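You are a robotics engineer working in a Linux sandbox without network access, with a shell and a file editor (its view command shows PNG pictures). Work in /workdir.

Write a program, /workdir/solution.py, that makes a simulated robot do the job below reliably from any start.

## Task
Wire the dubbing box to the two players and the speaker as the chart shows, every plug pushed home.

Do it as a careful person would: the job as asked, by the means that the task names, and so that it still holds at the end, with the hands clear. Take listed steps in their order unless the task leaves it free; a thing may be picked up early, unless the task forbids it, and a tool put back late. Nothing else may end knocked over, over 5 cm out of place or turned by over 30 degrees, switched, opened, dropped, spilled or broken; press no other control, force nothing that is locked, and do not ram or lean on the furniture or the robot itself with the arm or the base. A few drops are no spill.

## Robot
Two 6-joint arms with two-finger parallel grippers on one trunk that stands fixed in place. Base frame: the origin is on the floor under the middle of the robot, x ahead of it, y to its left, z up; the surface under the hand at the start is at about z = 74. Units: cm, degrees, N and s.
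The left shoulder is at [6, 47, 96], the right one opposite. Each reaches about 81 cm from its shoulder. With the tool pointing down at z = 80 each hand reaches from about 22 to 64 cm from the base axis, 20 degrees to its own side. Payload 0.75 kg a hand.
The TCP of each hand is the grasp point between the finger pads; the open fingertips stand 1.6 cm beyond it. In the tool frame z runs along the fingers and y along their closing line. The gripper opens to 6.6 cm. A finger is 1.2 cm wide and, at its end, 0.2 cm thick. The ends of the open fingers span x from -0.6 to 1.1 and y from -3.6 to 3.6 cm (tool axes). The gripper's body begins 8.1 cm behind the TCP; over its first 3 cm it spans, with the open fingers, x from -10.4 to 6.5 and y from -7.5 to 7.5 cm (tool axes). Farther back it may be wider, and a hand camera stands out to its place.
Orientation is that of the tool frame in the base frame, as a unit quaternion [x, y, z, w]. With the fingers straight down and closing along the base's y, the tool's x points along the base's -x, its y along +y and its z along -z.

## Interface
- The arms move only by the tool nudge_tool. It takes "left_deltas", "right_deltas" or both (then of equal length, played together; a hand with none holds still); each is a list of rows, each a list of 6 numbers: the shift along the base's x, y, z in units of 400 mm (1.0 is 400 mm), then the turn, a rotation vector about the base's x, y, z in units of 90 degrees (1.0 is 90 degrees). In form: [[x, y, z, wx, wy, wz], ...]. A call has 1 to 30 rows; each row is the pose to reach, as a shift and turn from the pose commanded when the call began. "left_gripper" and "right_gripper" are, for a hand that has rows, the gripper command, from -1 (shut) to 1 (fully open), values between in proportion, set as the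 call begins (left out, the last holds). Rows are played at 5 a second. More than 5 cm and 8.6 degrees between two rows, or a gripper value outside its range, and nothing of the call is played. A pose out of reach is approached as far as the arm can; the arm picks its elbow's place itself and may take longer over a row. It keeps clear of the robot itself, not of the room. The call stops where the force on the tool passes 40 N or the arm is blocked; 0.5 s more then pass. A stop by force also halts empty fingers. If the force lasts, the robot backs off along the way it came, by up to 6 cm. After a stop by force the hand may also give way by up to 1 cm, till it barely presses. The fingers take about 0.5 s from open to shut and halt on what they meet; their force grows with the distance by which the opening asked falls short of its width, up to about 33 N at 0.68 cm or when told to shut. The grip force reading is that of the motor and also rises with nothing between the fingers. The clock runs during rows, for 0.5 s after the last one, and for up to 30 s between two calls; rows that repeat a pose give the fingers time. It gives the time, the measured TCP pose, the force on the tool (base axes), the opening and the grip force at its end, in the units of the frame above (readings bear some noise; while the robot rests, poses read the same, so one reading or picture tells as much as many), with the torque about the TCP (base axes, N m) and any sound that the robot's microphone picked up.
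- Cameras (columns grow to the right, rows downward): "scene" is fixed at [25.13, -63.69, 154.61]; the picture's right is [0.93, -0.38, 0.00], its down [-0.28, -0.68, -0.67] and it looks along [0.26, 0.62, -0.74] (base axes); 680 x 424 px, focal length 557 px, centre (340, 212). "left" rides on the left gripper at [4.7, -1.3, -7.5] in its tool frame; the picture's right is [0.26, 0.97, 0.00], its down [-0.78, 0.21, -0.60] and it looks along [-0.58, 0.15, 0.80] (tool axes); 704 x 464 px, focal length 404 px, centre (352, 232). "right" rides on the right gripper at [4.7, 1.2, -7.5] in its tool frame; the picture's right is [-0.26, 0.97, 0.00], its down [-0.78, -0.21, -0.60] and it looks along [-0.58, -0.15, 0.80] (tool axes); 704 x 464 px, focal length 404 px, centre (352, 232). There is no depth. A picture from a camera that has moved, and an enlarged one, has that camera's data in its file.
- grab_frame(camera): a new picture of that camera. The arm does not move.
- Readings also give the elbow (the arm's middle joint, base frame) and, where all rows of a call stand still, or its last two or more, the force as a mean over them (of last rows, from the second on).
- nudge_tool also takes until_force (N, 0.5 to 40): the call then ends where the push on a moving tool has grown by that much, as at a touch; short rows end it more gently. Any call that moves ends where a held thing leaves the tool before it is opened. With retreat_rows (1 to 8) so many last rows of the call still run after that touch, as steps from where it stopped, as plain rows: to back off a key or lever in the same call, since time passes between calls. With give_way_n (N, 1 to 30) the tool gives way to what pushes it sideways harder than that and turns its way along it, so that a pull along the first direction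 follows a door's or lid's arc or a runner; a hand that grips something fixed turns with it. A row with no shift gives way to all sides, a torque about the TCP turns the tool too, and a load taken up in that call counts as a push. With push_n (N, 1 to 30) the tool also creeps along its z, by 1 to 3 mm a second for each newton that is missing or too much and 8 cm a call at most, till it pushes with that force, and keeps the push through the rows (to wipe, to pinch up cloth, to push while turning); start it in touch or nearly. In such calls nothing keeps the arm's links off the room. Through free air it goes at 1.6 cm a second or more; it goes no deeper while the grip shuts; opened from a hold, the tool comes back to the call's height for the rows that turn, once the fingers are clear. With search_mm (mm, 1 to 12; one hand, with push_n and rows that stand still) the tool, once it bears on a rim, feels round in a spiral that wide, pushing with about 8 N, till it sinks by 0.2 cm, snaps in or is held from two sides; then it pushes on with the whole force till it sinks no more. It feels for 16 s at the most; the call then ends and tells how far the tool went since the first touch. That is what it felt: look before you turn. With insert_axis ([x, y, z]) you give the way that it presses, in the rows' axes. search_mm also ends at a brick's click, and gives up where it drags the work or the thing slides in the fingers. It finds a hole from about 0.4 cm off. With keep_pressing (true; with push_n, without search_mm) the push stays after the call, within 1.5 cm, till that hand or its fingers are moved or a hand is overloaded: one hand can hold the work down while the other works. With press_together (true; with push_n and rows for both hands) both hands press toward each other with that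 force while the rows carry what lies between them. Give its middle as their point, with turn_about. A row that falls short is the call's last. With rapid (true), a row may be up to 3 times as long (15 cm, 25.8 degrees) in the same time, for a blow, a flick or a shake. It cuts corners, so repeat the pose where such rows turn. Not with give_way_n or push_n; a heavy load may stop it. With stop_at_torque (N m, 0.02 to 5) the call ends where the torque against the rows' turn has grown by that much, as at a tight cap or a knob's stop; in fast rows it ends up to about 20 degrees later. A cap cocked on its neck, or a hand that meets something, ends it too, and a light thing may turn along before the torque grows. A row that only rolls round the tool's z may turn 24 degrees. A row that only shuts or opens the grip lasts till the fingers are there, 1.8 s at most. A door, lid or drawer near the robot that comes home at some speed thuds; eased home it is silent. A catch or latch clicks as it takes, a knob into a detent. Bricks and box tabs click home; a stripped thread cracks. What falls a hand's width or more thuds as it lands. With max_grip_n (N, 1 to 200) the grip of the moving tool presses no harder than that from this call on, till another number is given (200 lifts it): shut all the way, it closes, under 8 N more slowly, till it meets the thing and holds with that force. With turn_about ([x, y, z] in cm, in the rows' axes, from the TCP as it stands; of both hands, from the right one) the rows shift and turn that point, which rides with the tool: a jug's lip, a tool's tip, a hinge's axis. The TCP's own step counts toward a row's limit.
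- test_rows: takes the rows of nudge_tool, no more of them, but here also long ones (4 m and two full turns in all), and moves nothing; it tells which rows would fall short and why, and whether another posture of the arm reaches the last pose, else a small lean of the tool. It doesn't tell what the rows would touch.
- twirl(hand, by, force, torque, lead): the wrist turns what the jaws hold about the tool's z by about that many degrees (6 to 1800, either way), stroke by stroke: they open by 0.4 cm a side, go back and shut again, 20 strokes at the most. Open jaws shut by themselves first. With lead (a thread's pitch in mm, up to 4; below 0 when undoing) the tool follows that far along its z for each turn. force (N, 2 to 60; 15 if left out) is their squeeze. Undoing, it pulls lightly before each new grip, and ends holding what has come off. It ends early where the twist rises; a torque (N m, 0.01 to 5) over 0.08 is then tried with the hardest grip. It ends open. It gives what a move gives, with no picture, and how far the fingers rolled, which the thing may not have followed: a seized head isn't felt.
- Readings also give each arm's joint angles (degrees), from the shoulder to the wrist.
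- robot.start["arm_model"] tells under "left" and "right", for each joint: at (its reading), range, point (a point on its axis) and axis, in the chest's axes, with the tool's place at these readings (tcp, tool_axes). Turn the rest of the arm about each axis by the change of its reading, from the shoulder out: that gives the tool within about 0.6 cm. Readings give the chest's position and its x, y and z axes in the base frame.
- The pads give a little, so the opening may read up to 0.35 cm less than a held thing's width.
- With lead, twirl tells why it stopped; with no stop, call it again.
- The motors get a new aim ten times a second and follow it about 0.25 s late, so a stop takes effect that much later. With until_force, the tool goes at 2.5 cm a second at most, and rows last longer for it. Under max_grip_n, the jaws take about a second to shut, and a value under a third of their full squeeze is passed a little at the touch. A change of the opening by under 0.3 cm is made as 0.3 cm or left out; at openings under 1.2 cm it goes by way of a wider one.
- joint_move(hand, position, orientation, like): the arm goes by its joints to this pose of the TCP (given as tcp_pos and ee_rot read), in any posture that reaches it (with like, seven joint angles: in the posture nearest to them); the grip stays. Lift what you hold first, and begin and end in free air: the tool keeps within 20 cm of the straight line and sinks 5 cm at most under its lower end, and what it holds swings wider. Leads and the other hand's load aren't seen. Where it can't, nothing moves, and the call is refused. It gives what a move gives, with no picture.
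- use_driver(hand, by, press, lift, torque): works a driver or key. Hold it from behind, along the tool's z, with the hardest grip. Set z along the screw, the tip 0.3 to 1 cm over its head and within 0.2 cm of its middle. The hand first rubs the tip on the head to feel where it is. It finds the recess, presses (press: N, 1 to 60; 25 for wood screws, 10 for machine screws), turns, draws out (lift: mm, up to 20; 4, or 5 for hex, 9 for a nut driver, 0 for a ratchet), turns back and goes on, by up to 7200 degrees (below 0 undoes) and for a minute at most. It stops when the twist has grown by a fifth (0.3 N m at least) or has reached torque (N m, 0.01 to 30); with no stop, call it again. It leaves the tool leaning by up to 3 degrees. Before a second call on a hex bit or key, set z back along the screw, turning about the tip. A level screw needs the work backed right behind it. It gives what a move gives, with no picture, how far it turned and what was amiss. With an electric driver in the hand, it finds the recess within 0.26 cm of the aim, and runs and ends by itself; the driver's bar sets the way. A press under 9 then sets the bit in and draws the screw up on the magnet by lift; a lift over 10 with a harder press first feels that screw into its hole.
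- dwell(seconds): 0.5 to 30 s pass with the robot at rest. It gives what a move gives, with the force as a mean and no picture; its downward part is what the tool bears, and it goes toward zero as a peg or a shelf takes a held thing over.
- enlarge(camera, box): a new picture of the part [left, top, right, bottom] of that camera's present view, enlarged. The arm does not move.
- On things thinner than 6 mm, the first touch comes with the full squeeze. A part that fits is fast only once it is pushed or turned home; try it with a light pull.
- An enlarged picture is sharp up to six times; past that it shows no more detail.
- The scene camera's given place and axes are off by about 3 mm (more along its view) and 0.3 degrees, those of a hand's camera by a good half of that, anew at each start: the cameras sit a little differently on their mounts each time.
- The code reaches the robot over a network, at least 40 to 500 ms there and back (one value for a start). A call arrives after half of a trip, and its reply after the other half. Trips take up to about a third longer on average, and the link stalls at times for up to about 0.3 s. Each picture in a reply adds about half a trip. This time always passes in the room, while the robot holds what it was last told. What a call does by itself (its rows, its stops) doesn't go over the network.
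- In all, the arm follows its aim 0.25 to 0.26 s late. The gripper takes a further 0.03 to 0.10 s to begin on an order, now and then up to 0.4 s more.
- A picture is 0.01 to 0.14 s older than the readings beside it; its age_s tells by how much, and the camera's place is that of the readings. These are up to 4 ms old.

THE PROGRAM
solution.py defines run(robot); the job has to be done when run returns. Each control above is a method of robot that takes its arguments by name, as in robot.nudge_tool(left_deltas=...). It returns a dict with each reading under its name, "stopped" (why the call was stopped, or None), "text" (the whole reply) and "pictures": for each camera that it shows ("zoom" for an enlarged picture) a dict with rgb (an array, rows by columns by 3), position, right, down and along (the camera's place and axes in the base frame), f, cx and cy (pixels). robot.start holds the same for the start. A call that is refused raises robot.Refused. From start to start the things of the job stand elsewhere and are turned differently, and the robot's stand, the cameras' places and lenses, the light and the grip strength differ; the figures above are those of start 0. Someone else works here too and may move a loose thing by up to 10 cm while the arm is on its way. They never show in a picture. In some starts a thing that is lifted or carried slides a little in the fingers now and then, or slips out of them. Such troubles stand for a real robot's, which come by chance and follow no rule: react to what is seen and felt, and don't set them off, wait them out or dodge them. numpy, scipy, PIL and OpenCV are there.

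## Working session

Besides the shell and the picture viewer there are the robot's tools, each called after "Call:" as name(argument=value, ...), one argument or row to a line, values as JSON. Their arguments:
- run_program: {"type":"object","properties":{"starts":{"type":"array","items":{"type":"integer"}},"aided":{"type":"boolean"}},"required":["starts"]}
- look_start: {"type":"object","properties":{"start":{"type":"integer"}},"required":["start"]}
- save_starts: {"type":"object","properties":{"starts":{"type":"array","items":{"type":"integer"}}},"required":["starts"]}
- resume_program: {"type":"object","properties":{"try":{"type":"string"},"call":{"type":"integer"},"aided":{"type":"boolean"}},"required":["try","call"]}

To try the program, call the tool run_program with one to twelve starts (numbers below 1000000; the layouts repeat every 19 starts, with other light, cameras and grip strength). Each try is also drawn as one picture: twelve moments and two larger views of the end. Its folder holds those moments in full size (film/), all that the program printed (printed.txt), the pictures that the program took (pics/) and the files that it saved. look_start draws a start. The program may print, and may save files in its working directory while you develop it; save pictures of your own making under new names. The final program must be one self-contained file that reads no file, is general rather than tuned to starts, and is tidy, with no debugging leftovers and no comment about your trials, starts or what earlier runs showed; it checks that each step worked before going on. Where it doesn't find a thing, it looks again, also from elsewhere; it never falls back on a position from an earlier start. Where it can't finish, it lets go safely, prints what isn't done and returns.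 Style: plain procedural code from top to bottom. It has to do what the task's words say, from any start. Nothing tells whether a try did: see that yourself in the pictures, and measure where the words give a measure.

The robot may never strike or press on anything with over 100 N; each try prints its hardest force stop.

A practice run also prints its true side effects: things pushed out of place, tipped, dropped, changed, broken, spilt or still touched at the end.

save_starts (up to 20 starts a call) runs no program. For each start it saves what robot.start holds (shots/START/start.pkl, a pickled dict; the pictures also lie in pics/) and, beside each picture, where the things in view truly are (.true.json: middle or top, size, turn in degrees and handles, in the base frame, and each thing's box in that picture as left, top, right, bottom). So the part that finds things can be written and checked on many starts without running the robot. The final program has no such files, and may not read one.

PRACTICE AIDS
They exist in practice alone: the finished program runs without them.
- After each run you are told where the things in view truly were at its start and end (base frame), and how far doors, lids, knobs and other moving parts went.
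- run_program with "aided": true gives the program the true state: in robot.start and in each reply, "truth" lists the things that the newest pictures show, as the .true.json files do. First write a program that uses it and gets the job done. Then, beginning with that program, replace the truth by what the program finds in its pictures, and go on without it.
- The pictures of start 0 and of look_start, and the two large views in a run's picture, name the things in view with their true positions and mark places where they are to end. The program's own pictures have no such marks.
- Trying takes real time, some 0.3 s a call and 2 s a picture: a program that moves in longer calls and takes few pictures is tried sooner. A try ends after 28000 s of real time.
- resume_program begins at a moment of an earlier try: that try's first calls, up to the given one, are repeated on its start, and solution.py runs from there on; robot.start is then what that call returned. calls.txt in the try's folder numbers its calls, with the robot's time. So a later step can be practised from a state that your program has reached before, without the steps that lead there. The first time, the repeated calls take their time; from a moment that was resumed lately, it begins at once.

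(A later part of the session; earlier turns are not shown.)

Call:
run_program(
  starts=[1,0,13,8],
  aided=true,
)

```text
start 1: the program ran to its end; ended at 940 s after 621 calls; force stops 2, the hardest at 40 N; side effects: none; picture: runs/013_start1/film.png
truly, at the start (base frame, cm): green lead middle [28.3, 4.2, 74.3]; green plug middle [25.9, 25.5, 74.6], turned 3.0 degrees; green plug middle [29.9, 25.6, 74.6], turned 3.0 degrees; white lead middle [42.1, -24.5, 74.3]; white plug middle [34.3, -12.9, 74.6], turned 27.0 degrees; white plug middle [37.8, -11.1, 74.6], turned 27.0 degrees; red lead middle [50.3, -27.8, 74.9]; red plug middle [43.6, -20.8, 74.6], turned 27.0 degrees; red plug middle [47.1, -19.0, 74.6], turned 28.0 degrees; yellow lead middle [31.2, -31.1, 74.4]; yellow plug middle [30.6, -21.3, 74.8], turned -1.0 degrees; yellow plug middle [34.8, -22.0, 74.6], turned -11.0 degrees; blue lead middle [44.3, 11.9, 74.3]; blue plug middle [43.5, 26.1, 74.6], turned -2.0 degrees; blue plug middle [47.5, 25.9, 74.6], turned -3.0 degrees; orange lead middle [46.4, 18.2, 74.4]
truly, at the end (base frame, cm): green lead middle [40.6, 2.1, 75.1]; green plug middle [55.0, -11.5, 78.2], turned -78.0 degrees; green plug middle [54.9, 24.9, 78.2], turned -65.0 degrees; white lead middle [51.3, -7.3, 76.3]; white plug middle [55.0, -7.5, 78.2], turned -90.0 degrees; white plug middle [44.4, -2.1, 74.7], turned -93.0 degrees; red lead middle [50.0, 3.6, 77.7]; red plug middle [55.0, -3.5, 78.2], turned 87.0 degrees; red plug middle [55.0, 4.4, 78.2], turned -90.0 degrees; yellow lead middle [48.0, -30.3, 76.4]; yellow plug middle [54.3, -32.9, 78.2], turned -105.0 degrees; yellow plug middle [55.0, -23.5, 78.2], turned -89.0 degrees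; blue lead middle [45.8, -25.9, 76.6]; blue plug middle [55.0, -19.5, 78.2], turned 90.0 degrees; blue plug middle [53.2, -37.2, 78.2], turned -104.0 degrees; orange lead middle [44.3, -23.5, 75.5]

start 0: the program ran to its end; ended at 1895 s after 1004 calls; force stops 6, the hardest at 40 N; side effects: none; picture: runs/013_start0/film.png
truly, at the start (base frame, cm): green lead middle [28.1, 3.8, 74.3]; green plug middle [26.6, 25.2, 74.6], turned 0.0 degrees; green plug middle [30.6, 25.1, 74.6], turned 0.0 degrees; white lead middle [43.5, -18.2, 74.4]; white plug middle [34.3, -7.6, 74.6], turned 33.0 degrees; white plug middle [37.7, -5.5, 74.6], turned 32.0 degrees; red lead middle [46.3, -28.5, 75.1]; red plug middle [43.2, -19.4, 74.6], turned 2.0 degrees; red plug middle [47.3, -19.1, 75.0], turned 42.0 degrees; yellow lead middle [47.3, -14.9, 74.6]; yellow plug middle [47.8, -5.1, 74.6], turned -15.0 degrees; yellow plug middle [51.8, -6.2, 74.6], turned -15.0 degrees; blue lead middle [49.2, 12.5, 74.5]; blue plug middle [46.5, 26.3, 74.6], turned 7.0 degrees; blue plug middle [50.5, 26.7, 74.6], turned 7.0 degrees; orange lead middle [47.0, 22.4, 74.3]
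truly, at the end (base frame, cm): green lead middle [40.9, 8.0, 75.1]; green plug middle [54.6, -6.0, 78.2], turned -42.0 degrees; green plug middle [55.0, 29.4, 78.2], turned -87.0 degrees; white lead middle [46.5, -4.7, 75.5]; white plug middle [54.9, 13.9, 78.2], turned -89.0 degrees; white plug middle [46.4, -9.4, 74.9], turned 123.0 degrees; red lead middle [46.3, 5.0, 76.6]; red plug middle [55.0, 9.4, 78.2], turned -90.0 degrees; red plug middle [54.9, 2.0, 78.2], turned 84.0 degrees; yellow lead middle [46.6, -22.1, 76.3]; yellow plug middle [52.9, -28.9, 78.2], turned -88.0 degrees; yellow plug middle [54.3, -18.0, 78.2], turned -91.0 degrees; blue lead middle [44.0, -23.1, 75.4]; blue plug middle [53.1, -33.4, 78.2], turned 92.0 degrees; blue plug middle [54.4, -14.0, 78.2], turned 88.0 degrees; orange lead middle [43.6, -18.1, 75.7]

start 13: the program ran to its end; ended at 1117 s after 725 calls; force stops 2, the hardest at 40 N; side effects: none; picture: runs/013_start13/film.png
truly, at the start (base frame, cm): green lead middle [22.2, -5.2, 74.3]; green plug middle [19.1, 16.0, 74.6], turned 5.0 degrees; green plug middle [23.1, 16.2, 74.6], turned 4.0 degrees; white lead middle [22.7, -47.8, 74.3]; white plug middle [22.9, -33.9, 74.6], turned -7.0 degrees; white plug middle [26.8, -34.4, 74.6], turned -8.0 degrees; red lead middle [43.9, -44.9, 74.3]; red plug middle [37.4, -37.5, 74.8], turned 36.0 degrees; red plug middle [41.0, -36.1, 74.9], turned 34.0 degrees; yellow lead middle [38.7, -29.5, 74.4]; yellow plug middle [31.3, -23.0, 74.6], turned 36.0 degrees; yellow plug middle [34.5, -20.7, 74.6], turned 36.0 degrees; blue lead middle [41.1, 11.9, 74.3]; blue plug middle [39.4, 26.0, 74.6], turned 0.0 degrees; blue plug middle [43.4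, 26.0, 74.6], turned 0.0 degrees; orange lead middle [40.8, 11.9, 74.5]
truly, at the end (base frame, cm): green lead middle [29.4, 0.8, 74.7]; green plug middle [19.2, 16.0, 74.7], turned 6.0 degrees; green plug middle [49.9, 19.7, 78.2], turned -89.0 degrees; white lead middle [43.1, -9.3, 75.8]; white plug middle [50.0, 4.1, 78.2], turned -89.0 degrees; red lead middle [42.8, -3.2, 76.2]; red plug middle [50.0, -8.5, 78.2], turned -90.0 degrees; red plug middle [50.0, -0.4, 78.2], turned -88.0 degrees; yellow lead middle [43.4, -35.1, 76.9]; yellow plug middle [49.9, -38.0, 78.2], turned -90.0 degrees; yellow plug middle [50.0, -28.5, 78.2], turned -89.0 degrees; blue lead middle [40.8, -32.6, 76.3]; blue plug middle [50.0, -24.5, 78.2], turned 80.0 degrees; blue plug middle [49.9, -42.5, 78.2], turned -90.0 degrees; orange lead middle [39.8, -27.5, 75.9]; orange plug middle [49.9, -47.0, 78.2], turned 90.0 degrees

start 8: the program ran to its end; ended at 1290 s after 864 calls; force stops 43, the hardest at 64 N; side effects: copy deck was pushed out of place; picture: runs/013_start8/film.png
truly, at the start (base frame, cm): green lead middle [22.9, 1.3, 74.3]; green plug middle [20.4, 22.6, 74.6], turned 3.0 degrees; green plug middle [24.4, 22.8, 74.6], turned 3.0 degrees; white lead middle [27.9, -37.4, 74.3]; white plug middle [22.8, -24.4, 74.6], turned 13.0 degrees; white plug middle [26.7, -23.5, 74.6], turned 12.0 degrees; red lead middle [34.9, -32.9, 74.7]; red plug middle [33.6, -23.2, 74.7], turned -6.0 degrees; red plug middle [37.6, -23.9, 74.6], turned -10.0 degrees; yellow lead middle [26.8, -42.4, 74.4]; yellow plug middle [22.6, -33.1, 74.9], turned 28.0 degrees; yellow plug middle [27.0, -33.1, 74.6], turned 9.0 degrees; blue lead middle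 [45.5, 9.1, 74.3]; blue plug middle [41.4, 22.7, 74.6], turned 9.0 degrees; blue plug middle [45.4, 23.4, 74.6], turned 9.0 degrees; orange lead middle [31.4, 7.8, 74.3]
truly, at the end (base frame, cm): green lead middle [26.4, 3.2, 74.8]; green plug middle [20.4, 22.6, 74.7], turned -1.0 degrees; green plug middle [49.4, 14.7, 78.1], turned -85.0 degrees; white lead middle [28.8, -5.3, 74.7]; white plug middle [29.2, 2.1, 74.7], turned 25.0 degrees; white plug middle [28.9, -5.4, 74.7], turned -104.0 degrees; red lead middle [34.7, -13.8, 76.7]; red plug middle [30.9, -7.5, 78.5], turned -90.0 degrees; red plug middle [48.5, -14.6, 78.2], turned -86.0 degrees; yellow lead middle [44.5, -38.6, 76.5]; yellow plug middle [49.9, -43.0, 78.2], turned 90.0 degrees; yellow plug middle [49.8, -34.6, 78.2], turned -86.0 degrees; blue lead middle [41.4, 8.2, 74.5]; blue plug middle [35.1, 18.1, 74.7], turned -44.0 degrees; blue plug middle [32.7, 12.2, 74.7], turned 8.0 degrees; orange lead middle [34.6, 10.4, 75.0]
```

```bash
cd /workdir && ls runs | tail -5 && for s in 1 0 13 8; do echo == $s; grep -E 'HOME|END|!!|Trace|Error|LOST|tow' runs/013_start$s/dbg.txt | grep -v "heard: snap'\]" | cut -c1-200 | head -50; done
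```

```text
012_start8
013_start0
013_start1
013_start13
013_start8
== 1
[90 119s]   HOME right red 3 2 True [1.49 0.11 -0.03]
[100 132s]   tow 13 1.86 7 {'middle': [49.48, -14.49, 74.62] 'axis': [0.8, 0.6, 0.])}
[161 210s]   HOME left red 2 2 True [1.45 -0.22 0.57]
[209 267s]   HOME right white 4 2 True [1.43 0.04 0.]
[287 446s]   HOME right yellow 8 0 True [1.51 -0.03 -0.04]
[320 494s]   HOME right yellow 9 0 True [1.72 0.11 -0.09]
[388 608s]    !! right ['heard: snap', 'stopped in row 3 (right hand): the force on the tool passed its limit at 40 N (the readings are from after the stop); the commanded pose is now the measured one
[390 609s]   HOME right blue 7 0 True [1.42 0.02 -0.05]
[427 653s]   HOME right blue 10 1 True [1.38 0.03 -0.05]
[505 774s]   HOME right orange 6 1 True [1.39 0.04 -0.05]
[536 819s]   HOME right orange 11 0 True [1.43 -0.01 -0.05]
[567 862s]    !! left ['stopped in row 3 (left hand): the force on the tool passed its limit at 40 N (the readings are from after the stop); the commanded pose is now the measured one'] [54.41 24.34 7
[569 864s]   HOME left green 0 0 True [2.28 -0.42 -0.02]
[617 931s]   HOME right green 5 0 True [1.33 0.08 0.01]
[621 940s] END [0, 2, 3, 4, 5, 6, 7, 8, 9, 10, 11] 11 cpu 29.25
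== 0
[80 151s]    !! right ['stopped in row 3 (right hand): the force on the tool passed its limit at 40 N (the readings are from after the stop); the commanded pose is now the measured one'] [55.12 0.8 79
[82 152s]   HOME right red 3 0 True [1.39 0.06 0.03]
[203 352s]   HOME left red 2 3 True [1.4 -0.08 0.06]
[325 618s]   HOME left white 1 0 True [1.37 0.02 -0.03]
[431 849s]   HOME right yellow 8 0 True [1.48 -0.02 0.02]
[463 903s]   HOME right yellow 9 0 True [2.15 0.58 -0.06]
[533 1046s]    !! right ['stopped in row 3 (right hand): the force on the tool passed its limit at 40 N (the readings are from after the stop); the commanded pose is now the measured one'] [54.04 -14.
[535 1048s]   HOME right blue 7 0 False [1.12 0.04 -0.04]
[583 1121s]   HOME right blue 7 0 True [2.16 -0.24 0.06]
[617 1177s]   HOME right blue 10 0 True [1.53 0.03 -0.06]
[704 1344s]   HOME right orange 6 2 True [1.74 0.49 -0.01]
[736 1399s]    !! right ['stopped in row 1 (right hand): the held thing left the tool; the commanded pose is now the measured one'] [54.51 -36.51 80.62]
[738 1401s]   HOME right orange 11 0 False [1.21 1.4 3.73]
[739 1406s]  LOST
[765 1454s]   tow 1 inf inf inf
[777 1475s]    !! right ['stopped in row 5 (right hand): the force on the tool passed its limit at 40 N (the readings are from after the stop); the commanded pose is now the measured one'] [52.35 -37.
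[778 1478s]    !! right ['stopped in row 4 (right hand): the held thing left the tool; the commanded pose is now the measured one'] [48.68 -37.3 82.25]
[786 1492s]   tow 6 2.69 2 {'middle': [50.32, -38.48, 74.86] 'axis': [1., 0.09, 0.])}
[803 1526s]    !! right ['stopped in row 5 (right hand): the force on the tool passed its limit at 40 N (the readings are from after the stop); the commanded pose is now the measured one'] [51.43 -38.
[835 1588s]   HOME right orange 11 0 True [1.39 0.09 0.04]
[884 1676s]   HOME left green 0 0 True [1.49 -0.09 -0.04]
[912 1726s]    !! left ['stopped in row 3 (left hand): the force on the tool passed its limit at 40 N (the readings are from after the stop); the commanded pose is now the measured one'] [54.25 -6.43 
[914 1728s]   HOME left green 5 0 False [1.09 0.05 -0.02]
[998 1883s]    !! right ['stopped in row 3 (right hand): the force on the tool passed its limit at 40 N (the readings are from after the stop); the commanded pose is now the measured one'] [53.89 -6.4
[1000 1885s]   HOME right green 5 1 True [1.66 0.06 0.03]
[1004 1895s] END [0, 1, 2, 3, 5, 6, 7, 8, 9, 10, 11] 11 cpu 43.04
== 13
[80 116s]   HOME right red 3 1 True [1.49 0.12 -0.02]
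[111 161s]    !! right ['stopped in row 3 (right hand): the force on the tool passed its limit at 40 N (the readings are from after the stop); the commanded pose is now the measured one'] [49.85 -0.91
[113 162s]   HOME right red 2 0 True [1.5 0.03 -0.01]
[218 339s]   HOME right white 4 1 True [1.33 0.09 0.55]
[342 524s]   tow 17 0.3 2 {'middle': [31.25, -3.41, 74.72] 'axis': [-0.51, 0.86, 0.])}
[390 598s]   HOME right white 1 1 True [1.47 0.07 0.02]
[422 648s]   HOME right yellow 8 0 True [1.49 -0.02 -0.05]
[449 691s]   HOME right yellow 9 0 True [1.4 0.04 -0.1]
[519 806s]   HOME right blue 7 0 True [1.5 0.06 -0.07]
[548 848s]   HOME right blue 10 0 True [1.46 0.05 -0.08]
[621 967s]    !! right ['stopped in row 3 (right hand): the force on the tool passed its limit at 40 N (the readings are from after the stop); the commanded pose is now the measured one'] [49.39 -20.6
[623 968s]   HOME right orange 6 1 True [1.44 0.04 -0.02]
[653 1010s]   HOME right orange 11 0 True [1.43 0.05 -0.07]
[696 1071s]   HOME left green 0 1 True [1.67 -0.19 -0.06]
[725 1117s] END [0, 1, 2, 3, 4, 6, 7, 8, 9, 10, 11] 11 cpu 33.04
== 8
[67 88s]   HOME right red 3 0 True [1.52 0.06 0.02]
[156 181s]    !! right ['stopped in row 3 (right hand): the force on the tool passed its limit at 40 N (the readings are from after the stop); the commanded pose is now the measured one'] [48.33 -4.79
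[158 183s]   HOME right red 2 5 False [1.12 -0.03 -0.02]
[160 187s]    !! right ['stopped in row 4 (right hand): the held thing left the tool; the commanded pose is now the measured one'] [43.53 -4.87 82.17]
[168 198s]   tow 36 0.91 6 {'middle': [41.77, -7.66, 75.05] 'axis': [0.97, 0.23, 0.])}
[185 228s]    !! right ['stopped in row 5 (right hand): the force on the tool passed its limit at 40 N (the readings are from after the stop); the commanded pose is now the measured one'] [45.43 -6.14
[186 230s]    !! right ['stopped in row 7 (right hand): the held thing left the tool; the commanded pose is now the measured one'] [39.88 -9.43 82.5]
[195 244s]    !! right ['stopped in row 3 (right hand): the force on the tool passed its limit at 40 N (the readings are from after the stop); the commanded pose is now the measured one'] [41.86 -5.27
[211 259s]    !! right ['stopped in row 2 (right hand): the force on the tool passed its limit at 40 N (the readings are from after the stop); the commanded pose is now the measured one'] [44.42 -4.39
[212 264s]    !! right ['stopped in row 19 (right hand): the force on the tool passed its limit at 51 N (the readings are from after the stop); the commanded pose is now the measured one'] [32.3 -11.4
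[213 264s]    !! right ['stopped in row 1 (right hand): the force on the tool passed its limit at 40 N (the readings are from after the stop); the commanded pose is now the measured one'] [32.36 -11.1
[214 266s]    !! right ['stopped in row 5 (right hand): the force on the tool passed its limit at 44 N (the readings are from after the stop); the commanded pose is now the measured one'] [31.14 -10.3
[223 277s]    !! right ['stopped in row 2 (right hand): the force on the tool passed its limit at 55 N (the readings are from after the stop); the commanded pose is now the measured one'] [33.35 -10.7
[227 282s]   tow 1 inf inf inf
[231 285s]   tow 14 0.6 4 {'middle': [43.04, -14.93, 75.05] 'axis': [0.98, 0.18, 0.])}
[234 290s]    !! right ['stopped in row 6 (right hand): the force on the tool passed its limit at 42 N (the readings are from after the stop); the commanded pose is now the measured one'] [43.88 -14.7
[240 296s]   tow 14 0.68 4 {'middle': [43.21, -14.95, 75.05] 'axis': [0.99, 0.17, 0.])}
[243 301s]    !! right ['stopped in row 6 (right hand): the force on the tool passed its limit at 41 N (the readings are from after the stop); the commanded pose is now the measured one'] [43.94 -14.7
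[249 307s]   tow 14 0.61 4 {'middle': [43.19, -14.87, 75.05] 'axis': [0.99, 0.16, 0.])}
[252 312s]    !! right ['stopped in row 6 (right hand): the force on the tool passed its limit at 40 N (the readings are from after the stop); the commanded pose is now the measured one'] [44.05 -14.7
[258 318s]   tow 14 0.76 5 {'middle': [42.21, -15.15, 75.05] 'axis': [0.99, 0.16, 0.])}
[261 323s]    !! right ['stopped in row 6 (right hand): the force on the tool passed its limit at 44 N (the readings are from after the stop); the commanded pose is now the measured one'] [42.99 -15.0
[361 449s]    !! right ['stopped in row 15 (right hand): the force on the tool passed its limit at 52 N (the readings are from after the stop); the commanded pose is now the measured one'] [29.67 0.75
[362 450s]    !! right ['stopped in row 4 (right hand): the force on the tool passed its limit at 48 N (the readings are from after the stop); the commanded pose is now the measured one'] [30.65 0.56 
[363 452s]    !! right ['stopped in row 5 (right hand): the force on the tool passed its limit at 55 N (the readings are from after the stop); the commanded pose is now the measured one'] [30.5 0.46 8
[370 470s]    !! right ['stopped in row 27 (right hand): the force on the tool passed its limit at 45 N (the readings are from after the stop); the commanded pose is now the measured one'] [28.62 0.14
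[380 493s]    !! left ['stopped in row 23 (left hand): the force on the tool passed its limit at 51 N (the readings are from after the stop); the commanded pose is now the measured one'] [35.59 14.2 8
[386 512s]    !! left ['stopped in row 19 (left hand): the force on the tool passed its limit at 43 N (the readings are from after the stop); the commanded pose is now the measured one'] [44.46 19.98 
[418 575s]    !! left ['stopped in row 9 (left hand): the force on the tool passed its limit at 40 N (the readings are from after the stop); the commanded pose is now the measured one'] [38.52 12.63 8
[429 599s]    !! right ['stopped in row 17 (right hand): the force on the tool passed its limit at 40 N (the readings are from after the stop); the commanded pose is now the measured one'] [30.55 -3.4
[531 732s]   HOME right yellow 8 0 True [1.31 0.12 0.04]
[562 773s]   HOME right yellow 9 0 True [1.23 -0.32 -1.26]
[577 799s]    !! left ['stopped in row 24 (left hand): the force on the tool passed its limit at 40 N (the readings are from after the stop); the commanded pose is now the measured one'] [39.77 14.35 
[600 840s]    !! right ['stopped in row 19 (right hand): the force on the tool passed its limit at 43 N (the readings are from after the stop); the commanded pose is now the measured one'] [27.84 -0.5
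[604 849s]    !! left ['stopped in row 9 (left hand): the force on the tool passed its limit at 64 N (the readings are from after the stop); the commanded pose is now the measured one'] [30.84 13.6 87
[608 858s]    !! right ['stopped in row 18 (right hand): the force on the tool passed its limit at 54 N (the readings are from after the stop); the commanded pose is now the measured one'] [32.56 -0.1
[613 872s]    !! right ['stopped in row 18 (right hand): the force on the tool passed its limit at 52 N (the readings are from after the stop); the commanded pose is now the measured one'] [32.52 1.13
[618 885s]    !! right ['stopped in row 18 (right hand): the force on the tool passed its limit at 47 N (the readings are from after the stop); the commanded pose is now the measured one'] [31.83 -1.0
[623 898s]    !! right ['stopped in row 18 (right hand): the force on the tool passed its limit at 62 N (the readings are from after the stop); the commanded pose is now the measured one'] [32.84 0.8 
[628 912s]    !! right ['stopped in row 18 (right hand): the force on the tool passed its limit at 47 N (the readings are from after the stop); the commanded pose is now the measured one'] [32.01 -0.3
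[633 925s]    !! right ['stopped in row 18 (right hand): the force on the tool passed its limit at 48 N (the readings are from after the stop); the commanded pose is now the measured one'] [32.14 -1.2
[638 938s]    !! right ['stopped in row 17 (right hand): the force on the tool passed its limit at 42 N (the readings are from after the stop); the commanded pose is now the measured one'] [31.67 -1.5
[643 951s]    !! right ['stopped in row 18 (right hand): the force on the tool passed its limit at 44 N (the readings are from after the stop); the commanded pose is now the measured one'] [31.95 -1.3
[656 971s]    !! left ['stopped in row 11 (left hand): the force on the tool passed its limit at 47 N (the readings are from after the stop); the commanded pose is now the measured one'] [31.49 15.03 
[658 974s]    !! left ['stopped in row 5 (left hand): the force on the tool passed its limit at 54 N (the readings are from after the stop); the commanded pose is now the measured one'] [31.9 15.13 82
[670 987s]    !! left ['stopped in row 2 (left hand): the force on the tool passed its limit at 40 N (the readings are from after the stop); the commanded pose is now the measured one'] [33.43 16.09 7
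[683 1010s]    !! left ['stopped in row 25 (left hand): the force on the tool passed its limit at 40 N (the readings are from after the stop); the commanded pose is now the measured one'] [34.1 12.77 
[691 1025s]    !! right ['stopped in row 15 (right hand): the force on the tool passed its limit at 41 N (the readings are from after the stop); the commanded pose is now the measured one'] [31.02 -0.
[699 1036s]    !! left ['stopped in row 3 (left hand): the force on the tool passed its limit at 60 N (the readings are from after the stop); the commanded pose is now the measured one'] [34.81 16.48 
[705 1043s]   tow 27 0.45 3 {'middle': [29.45, 16.58, 75.05] 'axis': [0.99, 0.13, 0.])}
```

View /workdir/runs/013_start1/film.png

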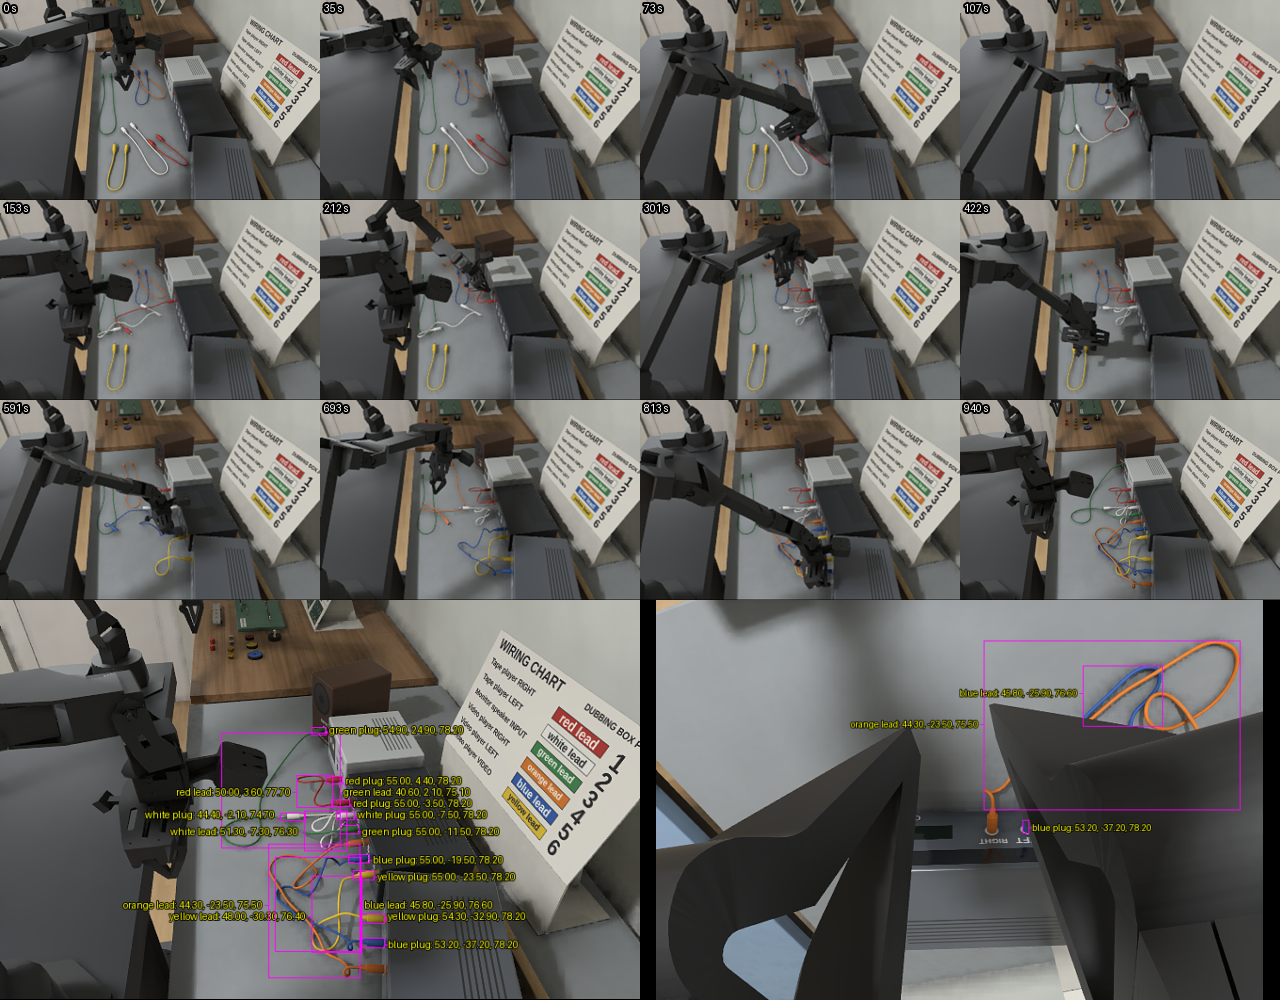

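```bash
cd /workdir
sed -n '4,75p' runs/013_start1/dbg.txt | cut -c1-190
```

```text
[41 60s]  found red 1 [([48., -19., 74.2] 117, 1.0), ([44.5, -20.8, 74.4] 115, 0.99)] [[43.6, -20.8, 74.6], [47.1, -19.0, 74.6]]
[43 64s]   close 0.0 [([44.45, -20.74, 74.45] 116, 1.0), ([48.66, -20.07, 74.19] 124, 0.63), ([45.01, -22.29, 74.29] -77, 0.62)] [[43.6, -20.8, 74.6], [47.1, -19.0, 74.6]]
[43 64s]  PLAN red right direct port 1 [25. 0. 0.] 1.49
[45 67s]   pick along -0.3 clutter 0.37 refit [0.01 -0.07 0.18] h 0.61 pitch -0.03 1.0 1.0
[47 70s]   down [-0.19 0.05 0.15] [-10.3 -4.7 7.5]
[50 73s]   held [-0.02 -0.1 1.41] lean 22.42 skew 0.01 match 1.0 open 1.18
[53 81s]   held [-0. -0.1 1.37] lean 22.49 skew 0.01 match 1.0 open 1.18
[54 81s]   collar port 1 [-0.1 0.18 0.1] 0.88 roll 20.0 cost 0.99 [44. 63. 53. -5. 34. 52.]
[55 82s]     hover [-0.26 -0.05 -0.16]
[56 83s]     hover [-0.26 0.03 -0.13]
[57 84s]     hover [-0.29 0.02 -0.16]
[58 86s]     hover [-0.41 -0.07 -0.31]
[59 87s]     hover [-0.5 -0.03 -0.23]
[60 88s]     hover [-0.43 0.19 0.01]
[61 89s]     press 1.5 [0.03 0.31 0.31] [-19.68 -13.63 4.8]
[64 93s]     press 0 [-0.88 0.26 0.4] [11.19 9.52 -4.9]
[66 94s]   held [-0.02 -0.11 1.34] lean 20.72 skew -0.0 match 1.0 open 1.18
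[67 94s]   collar port 1 [-0.09 0.18 0.12] 0.97 roll 20.0 cost 1.09 [44. 63. 53. -5. 34. 52.]
[68 95s]     hover [0.01 -0.27 0.2]
[69 96s]     hover [-0.48 -0.12 -0.2]
[70 98s]     hover [-0.31 0.1 0.07]
[71 99s]     hover [-0.37 0.05 0.03]
[72 100s]     press 1.5 [0.03 0.5 0.04] [-12.09 -7.22 5.7]
[75 103s]     press 0 [-1.24 0.68 -0.46] [12.59 10.22 -4.1]
[77 104s]   held [-0.01 -0.1 1.28] lean 18.39 skew -0.0 match 1.0 open 1.18
[78 104s]   collar port 1 [-0.13 0.15 0.1] 1.0 roll 20.0 cost 1.22 [44. 64. 52. -1. 36. 48.]
[79 106s]     hover [-0.26 0.15 0.28]
[80 107s]     hover [-0.42 0.03 -0.12]
[81 108s]     hover [-0.45 -0.01 -0.06]
[82 110s]     press 1.5 [0.29 0.01 -0.01] [-5.5 -3.01 1.3]
[83 111s]     press 4 [0.42 0.04 0.02] [-13.28 -12.82 0.7]
[84 112s]     press 7 [0.5 0.04 0.] [-14.49 -7.12 -1.]
[85 113s]     press 6.0 [0.79 0.04 -0.01] [-17.78 -11.92 0.5]
[86 115s]     press 8.0 [0.97 0.1 -0.05] [-20.98 -17.63 2.]
[87 116s]    !! right ['heard: snap'] [55.31 -3.66 79.12]
[87 116s]     press 12.0 [1.36 0.13 -0.04] [-23.08 -12.43 1.8]
[88 117s]     press 14.0 [1.53 0.25 -0.05] [-33.17 -18.75 4.]
[90 119s]   held [0.01 -0.1 1.28] lean 18.61 skew -0.01 match 0.97 open 1.18
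[90 119s]   HOME right red 3 2 True [1.49 0.11 -0.03]
[98 130s]  found red 3 [([55.2, -7.1, 74.7] 48, 0.7), ([56.5, -5.7, 74.5] 64, 0.63)] [[55.0, -3.5, 78.2], [54.5, -7.0, 74.6]]
[98 130s]  PLAN red left direct tape RIGHT [25. 0. 0.] inf
[100 132s]   tow 13 1.86 7 {'middle': [49.48, -14.49, 74.62] 'axis': [0.8, 0.6, 0.])}
[100 132s]   pull 2.88 [-15.97 5.81 0.]
[104 139s]   cord grip [-0.37 0.48 0.23] 0.31 [-10.56 -7.12 8.76]
[109 149s]  found red 1 [([36.9, -14.3, 74.5] -52, 1.0)] [[54.9, -3.5, 78.2], [36.0, -14.2, 74.7]]
[112 157s]   close 1.2 [([37.17, -14.56, 74.29] -53, 1.0)] [[54.9, -3.5, 78.2], [36.0, -14.2, 74.7]]
[112 157s]  PLAN red left direct tape RIGHT [37. 0. 0.] 2.62
[114 159s]   pick along -0.3 clutter 0.0 refit [-0.11 0.12 0.15] h 0.42 pitch -0.05 1.0 1.0
[116 162s]   down [0.1 0.06 0.2] [-4.5 10.4 5.4]
[119 165s]   held [0.18 0.09 1.28] lean 37.81 skew -0.01 match 0.76 open 1.15
[122 170s]   held [0.22 0.08 1.21] lean 38.07 skew -0.01 match 0.8 open 1.15
[123 170s]   collar tape RIGHT [-0.16 -0.06 0.1] 1.0 roll -5.0 cost 1.52 [-51. 66. 53. 42. 41. -81.]
[124 172s]     hover [-0.64 0.05 -1.13]
[125 173s]     hover [-0.52 -0.14 -0.5]
[126 174s]     hover [-0.36 -0.15 -0.25]
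[127 175s]     hover [-0.42 -0.08 -0.2]
[128 176s]     hover [-0.35 -0. -0.15]
[129 177s]     hover [-0.26 0.09 0.01]
[130 179s]     press 1.5 [-0.06 -0.44 0.37] [-15.27 11.84 3.6]
[133 182s]     press 0 [-0.99 -0.6 0.5] [9.77 -10.83 -4.9]
[135 183s]   held [0.22 0.08 1.21] lean 38.01 skew -0.0 match 0.8 open 1.15
[136 183s]   collar tape RIGHT [-0.16 -0.06 0.09] 0.8 roll -5.0 cost 1.86 [-51. 65. 54. 43. 41. -82.]
[137 185s]     hover [-0.4 0.12 -0.11]
[138 186s]     hover [-0.4 -0.08 -0.04]
[139 187s]     hover [-0.38 -0.03 0.]
[140 188s]     press 1.5 [0.05 -0.44 0.28] [-16.66 14.04 5.9]
[143 192s]     press 0 [-0.94 -0.48 0.01] [8.77 -11.42 -5.6]
[145 193s]   held [0.21 0.08 1.22] lean 37.92 skew -0.0 match 0.8 open 1.15
[146 193s]   collar tape RIGHT [-0.18 -0.06 0.05] 0.71 roll -5.0 cost 1.77 [-51. 65. 54. 43. 40. -81.]
[147 194s]     hover [-0.35 0.12 -0.07]
[148 196s]     hover [-0.32 -0.28 0.32]
[149 197s]     hover [-0.42 -0.09 0.]
```

```bash
cd /workdir && cat > dev/att.py <<'E'
import sys,re,glob
for f in sorted(glob.glob('/workdir/runs/%s*/dbg.txt'%sys.argv[1])):
    print(f); cur=None
    for l in open(f):
        t=l.split(']',1)[1].strip() if ']' in l else ''
        if t.startswith('collar'):
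            if cur: print(cur['h'],cur['n'],cur['hov'],'|',' '.join(cur['p'][:3]))
            m=re.match(r'collar (.*?) \[(.*?)\] (\S+) roll (\S+) cost \S+ \[(.*)\]',t)
            cur={'h':l.split()[0][1:]+' '+m[1][:8]+' r'+m[4][:-2]+' q'+','.join(x[:-1] for x in m[5].split()[:3:2]),'n':0,'hov':'','p':[]}
        elif t.startswith('hover') and cur: cur['n']+=1; cur['hov']=t[6:]
        elif t.startswith('press') and cur and not t.startswith('press 0 '): cur['p'].append(re.search(r'\[.*?\]',t)[0])
    if cur: print(cur['h'],cur['n'],cur['hov'],'|',' '.join(cur['p'][:3]))
E
python3 dev/att.py 013 | cut -c1-130
```

```text
/workdir/runs/013_start0/dbg.txt
66 port 1 r25 q48,49 6 [-0.34 0.07 -0.] | [0.38 0.05 -0.16] [0.43 0.02 -0.14] [0.71 -0.05 -0.03]
116 tape RIG r-5 q-44,57 6 [-0.35 0.06 0.04] | [0.09 -0.32 0.07]
129 tape RIG r0 q-45,54 3 [-0.38 -0.01 0.02] | [-0.07 -0.45 0.17]
155 tape RIG r0 q-46,57 2 [-0.32 -0.03 -0.05] | [-0.03 -0.41 -0.2]
164 tape RIG r0 q-46,56 6 [-0.23 -0.01 0.27] | [0.02 -0.36 0.05]
177 tape RIG r0 q-46,56 3 [-0.28 0.02 0.05] | [0.12 -0.2 -0.14] [0.12 -0.18 -0.4]
188 tape RIG r0 q-46,56 6 [-0.35 0.04 0.02] | [0.4 0.02 0.01] [0.62 0.02 0.07] [0.79 -0. 0.07]
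311 tape LEF r0 q-47,82 6 [-0.35 0.06 -0.08] | [0.48 -0. 0.08] [0.64 -0.01 0.09] [0.73 -0. 0.08]
416 port 6 r0 q38,78 6 [-0.41 -0.09 -0.04] | [0.31 -0.02 0.04] [0.43 -0.03 0.04] [0.68 -0.05 0.04]
448 video VI r-5 q29,93 5 [-0.34 -0.04 -0.04] | [0.48 0.01 -0.] [0.55 -0.01 0.02] [0.81 0.03 0.1]
519 port 5 r0 q42,71 6 [-0.42 -0.2 -0.12] | [0.32 -0.02 0.] [0.46 -0. -0.01] [0.62 0.01 0.1]
539 port 5 r0 q41,72 0  | 
542 port 5 r0 q41,73 0  | 
545 port 5 r0 q42,73 0  | 
548 port 5 r0 q45,73 0  | 
551 port 5 r0 q42,68 0  | 
570 port 5 r0 q41,70 4 [-0.29 -0.05 0.02] | [0.41 0.02 0.07] [0.58 0.01 0.08] [0.68 0.01 0.08]
600 video LE r-10 q26,96 6 [-0.43 -0.07 -0.05] | [0.43 0.02 -0.] [0.54 0.02 -0.01] [0.67 -0.01 -0.]
672 port 4 r0 q45,61 6 [-0.3 -0.04 0.02] | [-0.12 0.44 0.09]
685 port 4 r0 q45,63 1 [-0.36 -0.01 -0.04] | [0.04 0.35 0.48]
693 port 4 r0 q45,64 2 [-0.49 -0.05 0.04] | [0.44 -0.01 -0.05] [0.5 -0.01 -0.03] [0.72 -0.02 0.02]
721 video RI r-15 q22,102 6 [-0.28 -0.03 0.07] | [0.43 0.04 0.06] [0.6 0.03 0.08] [0.7 -0.01 0.07]
822 video RI r-15 q21,103 4 [-0.37 -0.04 0.01] | [0.45 0.05 -0.05] [0.58 0.07 -0.04] [0.79 0.05 -0.05]
870 speaker  r0 q-27,92 5 [-0.41 0.01 -0.03] | [0.42 -0.01 -0.08] [0.53 -0.02 -0.05] [0.59 -0.01 -0.01]
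901 port 3 r-40 q-49,43 5 [-0.34 0.03 0.] | [0.45 0.02 -0.06] [0.53 0.05 -0.04] [0.63 0.05 -0.04]
918 port 3 r-45 q-44,41 0  | 
921 port 3 r-45 q-45,44 0  | 
924 port 3 r-40 q-47,41 6 [-1.57 -1.21 0.11] | [-0.86 -1.23 -0.16]
975 port 3 r10 q44,54 6 [-0.26 0.04 0.01] | [-0.07 0.41 0.08]
988 port 3 r10 q44,53 3 [-0.44 0.04 0.03] | [0.51 -0.04 0.03] [0.79 -0.04 0.01] [0.93 -0.02 -0.07]
/workdir/runs/013_start1/dbg.txt
54 port 1 r20 q44,53 6 [-0.43 0.19 0.01] | [0.03 0.31 0.31]
67 port 1 r20 q44,53 4 [-0.37 0.05 0.03] | [0.03 0.5 0.04]
78 port 1 r20 q44,52 3 [-0.45 -0.01 -0.06] | [0.29 0.01 -0.01] [0.42 0.04 0.02] [0.5 0.04 0.]
123 tape RIG r-5 q-51,53 6 [-0.26 0.09 0.01] | [-0.06 -0.44 0.37]
136 tape RIG r-5 q-51,54 3 [-0.38 -0.03 0.] | [0.05 -0.44 0.28]
146 tape RIG r-5 q-51,54 6 [-0.37 0.07 -0.08] | [0.4 -0.01 0.1] [0.51 -0.05 0.08] [0.73 -0.05 0.09]
179 port 2 r5 q45,54 1 [-0.28 0.04 -0.05] | [-0.1 0.46 -0.26]
187 port 2 r5 q45,52 2 [-0.34 0.02 -0.02] | [0.07 0.26 0.49]
196 port 2 r5 q45,53 6 [-0.33 -0.11 -0.09] | [0.45 0. -0.01] [0.7 0.02 -0.04] [1.07 0.05 -0.03]
274 port 6 r-5 q33,78 4 [-0.32 -0.01 -0.04] | [0.43 0. 0.] [0.49 0.02 -0.] [0.7 0.05 -0.]
305 video VI r0 q25,92 6 [-0.44 -0.09 -0.05] | [0.39 0.03 -0.04] [0.54 0.04 -0.01] [0.75 0.08 0.1]
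375 port 5 r0 q36,76 4 [-0.32 0.01 -0.03] | [0.29 0.03 -0.02] [0.43 0.05 -0.01] [0.54 0.06 0.02]
407 video LE r-5 q22,97 3 [-0.29 -0.02 0.06] | [0.09 0.27 -0.07] [0.09 0.28 -0.07]
418 video LE r-5 q22,97 2 [-0.27 -0. 0.06] | [0.44 0.03 -0.04] [0.55 0.03 -0.01] [0.96 0.03 -0.06]
480 port 4 r0 q40,68 6 [-0.42 -0.01 -0.07] | [-0.01 0.44 0.2]
493 port 4 r0 q40,67 4 [-0.4 -0.05 -0.05] | [0.36 0.02 -0.04] [0.53 0.02 -0.01] [0.74 0.03 -0.02]
522 video RI r-5 q16,102 5 [-0.26 0.06 0.03] | [0.42 -0. -0.02] [0.54 0.01 -0.04] [0.78 0.03 -0.05]
554 speaker  r0 q-35,82 3 [-0.42 -0.04 -0.01] | [0.31 -0.01 -0.01] [0.51 -0.01 -0.] [0.65 -0.03 0.03]
602 port 3 r0 q44,61 6 [-0.37 0.04 -0.1] | [0.38 0.06 0.03] [0.55 0.07 0.02] [0.61 0.07 0.02]
/workdir/runs/013_start13/dbg.txt
55 port 1 r0 q50,65 6 [-0.38 0.01 -0.02] | [0.03 0.32 0.25]
68 port 1 r0 q50,67 5 [-0.3 0.03 -0.02] | [0.48 0.05 0.] [0.72 0.06 -0.03] [0.98 0.06 -0.04]
97 tape RIG r10 q53,50 6 [-0.44 -0.07 -0.16] | [0.36 0.05 -0.] [0.41 0.05 -0.] [0.67 0.04 0.]
149 tape LEF r0 q-55,60 6 [-0.26 0.02 0.01] | [0.04 -0.38 0.2]
194 port 2 r0 q47,74 4 [-0.28 -0.01 0.06] | [-0.07 0.35 0.01]
205 port 2 r0 q47,76 4 [-0.5 0. -0.02] | [0.43 0.03 -0.03] [0.52 0.04 -0.01] [0.77 0.03 0.07]
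236 tape LEF r20 q54,49 4 [-0.38 0.03 -0.01] | [0.03 0.22 -0.04] [0.04 0.23 -0.03] [0.04 0.25 -0.05]
249 tape LEF r20 q54,47 2 [-0.36 -0.04 -0.01] | [0.13 0.09 -0.01] [0.14 0.15 -0.1] [0.18 0.16 -0.19]
260 tape LEF r20 q54,47 6 [-0.33 -0.06 0.] | [-0.12 0.42 0.28]
273 tape LEF r25 q51,49 3 [-0.35 -0.06 0.] | [0.03 0.57 0.64]
283 tape LEF r25 q52,50 3 [-0.35 0.01 -0.04] | [0.07 0.21 0.03] [0.1 0.27 -0.11]
294 tape LEF r25 q52,50 4 [-0.37 0.06 0.02] | [0.12 0.29 0.07]
364 tape LEF r20 q53,46 4 [-0.3 0.03 -0.02] | [-0.07 0.38 0.41]
375 tape LEF r15 q56,45 6 [-0.25 0.17 0.58] | [0.24 0.13 0.22] [0.49 0.19 0.14] [0.86 0.17 0.13]
407 port 6 r-5 q32,101 4 [-0.34 -0.04 -0.05] | [0.34 0.03 -0.05] [0.45 0.02 -0.04] [0.61 0.04 -0.04]
441 video VI r-10 q22,109 2 [-0.31 -0.01 -0.06] | [0.6 0.03 -0.04] [0.98 0.03 -0.04] [1.38 0.06 -0.06]
503 port 5 r-5 q38,95 6 [-0.28 -0.02 0.04] | [0.48 0.02 -0.04] [0.52 0.06 -0.05] [0.64 0.02 -0.05]
536 video LE r-10 q14,109 4 [-0.36 -0.05 -0.03] | [0.46 0.05 -0.08] [0.57 0.03 -0.06] [0.92 0.06 -0.08]
599 port 4 r0 q40,92 5 [-0.32 0.03 -0.01] | [-0. 0.36 0.03]
611 port 4 r0 q40,92 1 [-0.25 -0.05 0.05] | [0.36 0.04 -0.03] [0.44 0.02 -0.03] [0.53 0.02 0.01]
640 video RI r-15 q9,110 4 [-0.32 0.05 -0.05] | [0.44 0.03 -0.05] [0.51 0.05 -0.05] [0.68 0.07 -0.04]
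671 speaker  r0 q-41,89 6 [-0.3 -0.08 0.04] | [0.07 -0.29 0.25]
684 speaker  r0 q-40,88 2 [-0.39 -0.07 0.01] | [0.38 -0.01 -0.09] [0.5 -0.02 -0.08] [0.57 -0.02 -0.08]
/workdir/runs/013_start8/dbg.txt
55 port 1 r0 q48,79 2 [-0.4 0.01 -0.03] | [0.38 0.07 -0.05] [0.47 0.06 -0.08] [0.51 0.07 -0.06]
85 tape RIG r0 q54,56 6 [-0.33 0. -0.] | [-0.15 0.47 0.26]
98 tape RIG r0 q54,57 1 [-0.16 -0.01 -0.] | [0.09 0.32 0.44]
106 tape RIG r0 q53,58 3 [-0.3 -0.04 0.05] | [0.09 0.36 0.08]
116 tape RIG r0 q53,55 6 [-0.4 0.06 0.03] | [0.04 0.25 0.34]
129 tape RIG r0 q53,56 6 [-0.31 -0.12 -0.09] | [0.11 0.29 0.27]
142 tape RIG r0 q53,54 6 [-0.35 -0.11 -0.27] | [0.32 0.01 -0.] [0.44 0.05 0.] [0.59 0.03 0.03]
210 tape RIG r0 q59,69 0  | 
278 port 2 r0 q45,87 0  | 
281 port 2 r0 q44,87 0  | 
284 port 2 r0 q44,86 0  | 
287 port 2 r0 q44,86 0  | 
290 port 2 r0 q44,86 0  | 
293 port 2 r0 q44,86 0  | 
315 port 2 r0 q47,89 0  | 
318 port 2 r0 q46,86 0  | 
321 port 2 r0 q46,89 0  | 
324 port 2 r0 q45,87 0  | 
327 port 2 r0 q46,87 0  | 
330 port 2 r0 q46,88 0  | 
445 port 6 r-10 q30,104 0  | 
448 port 6 r-10 q29,104 0  | 
451 port 6 r-10 q29,104 0  | 
454 port 6 r-10 q29,104 0  | 
457 port 6 r-10 q29,104 0  | 
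460 port 6 r-10 q29,104 0  | 
480 port 6 r-10 q29,103 0  | 
483 port 6 r-10 q29,103 0  | 
486 port 6 r-10 q29,103 0  | 
489 port 6 r-10 q29,103 0  | 
492 port 6 r-10 q29,103 0  | 
495 port 6 r-10 q29,103 0  | 
515 port 6 r-5 q26,106 5 [-0.38 -0.03 -0.01] | [0.31 0.03 -0.19] [0.49 0.04 -0.12] [0.58 0.01 -0.08]
548 video VI r-15 q17,110 4 [-0.32 0. 0.01] | [0.47 -0. -0.04] [0.53 -0.01 -0.05] [0.71 0.03 0.03]
770 speaker  r0 q-47,84 6 [-0.26 0.14 -0.1] | [0.35 0.01 -0.07] [0.5 0.03 -0.02] [0.71 0.04 0.03]
```

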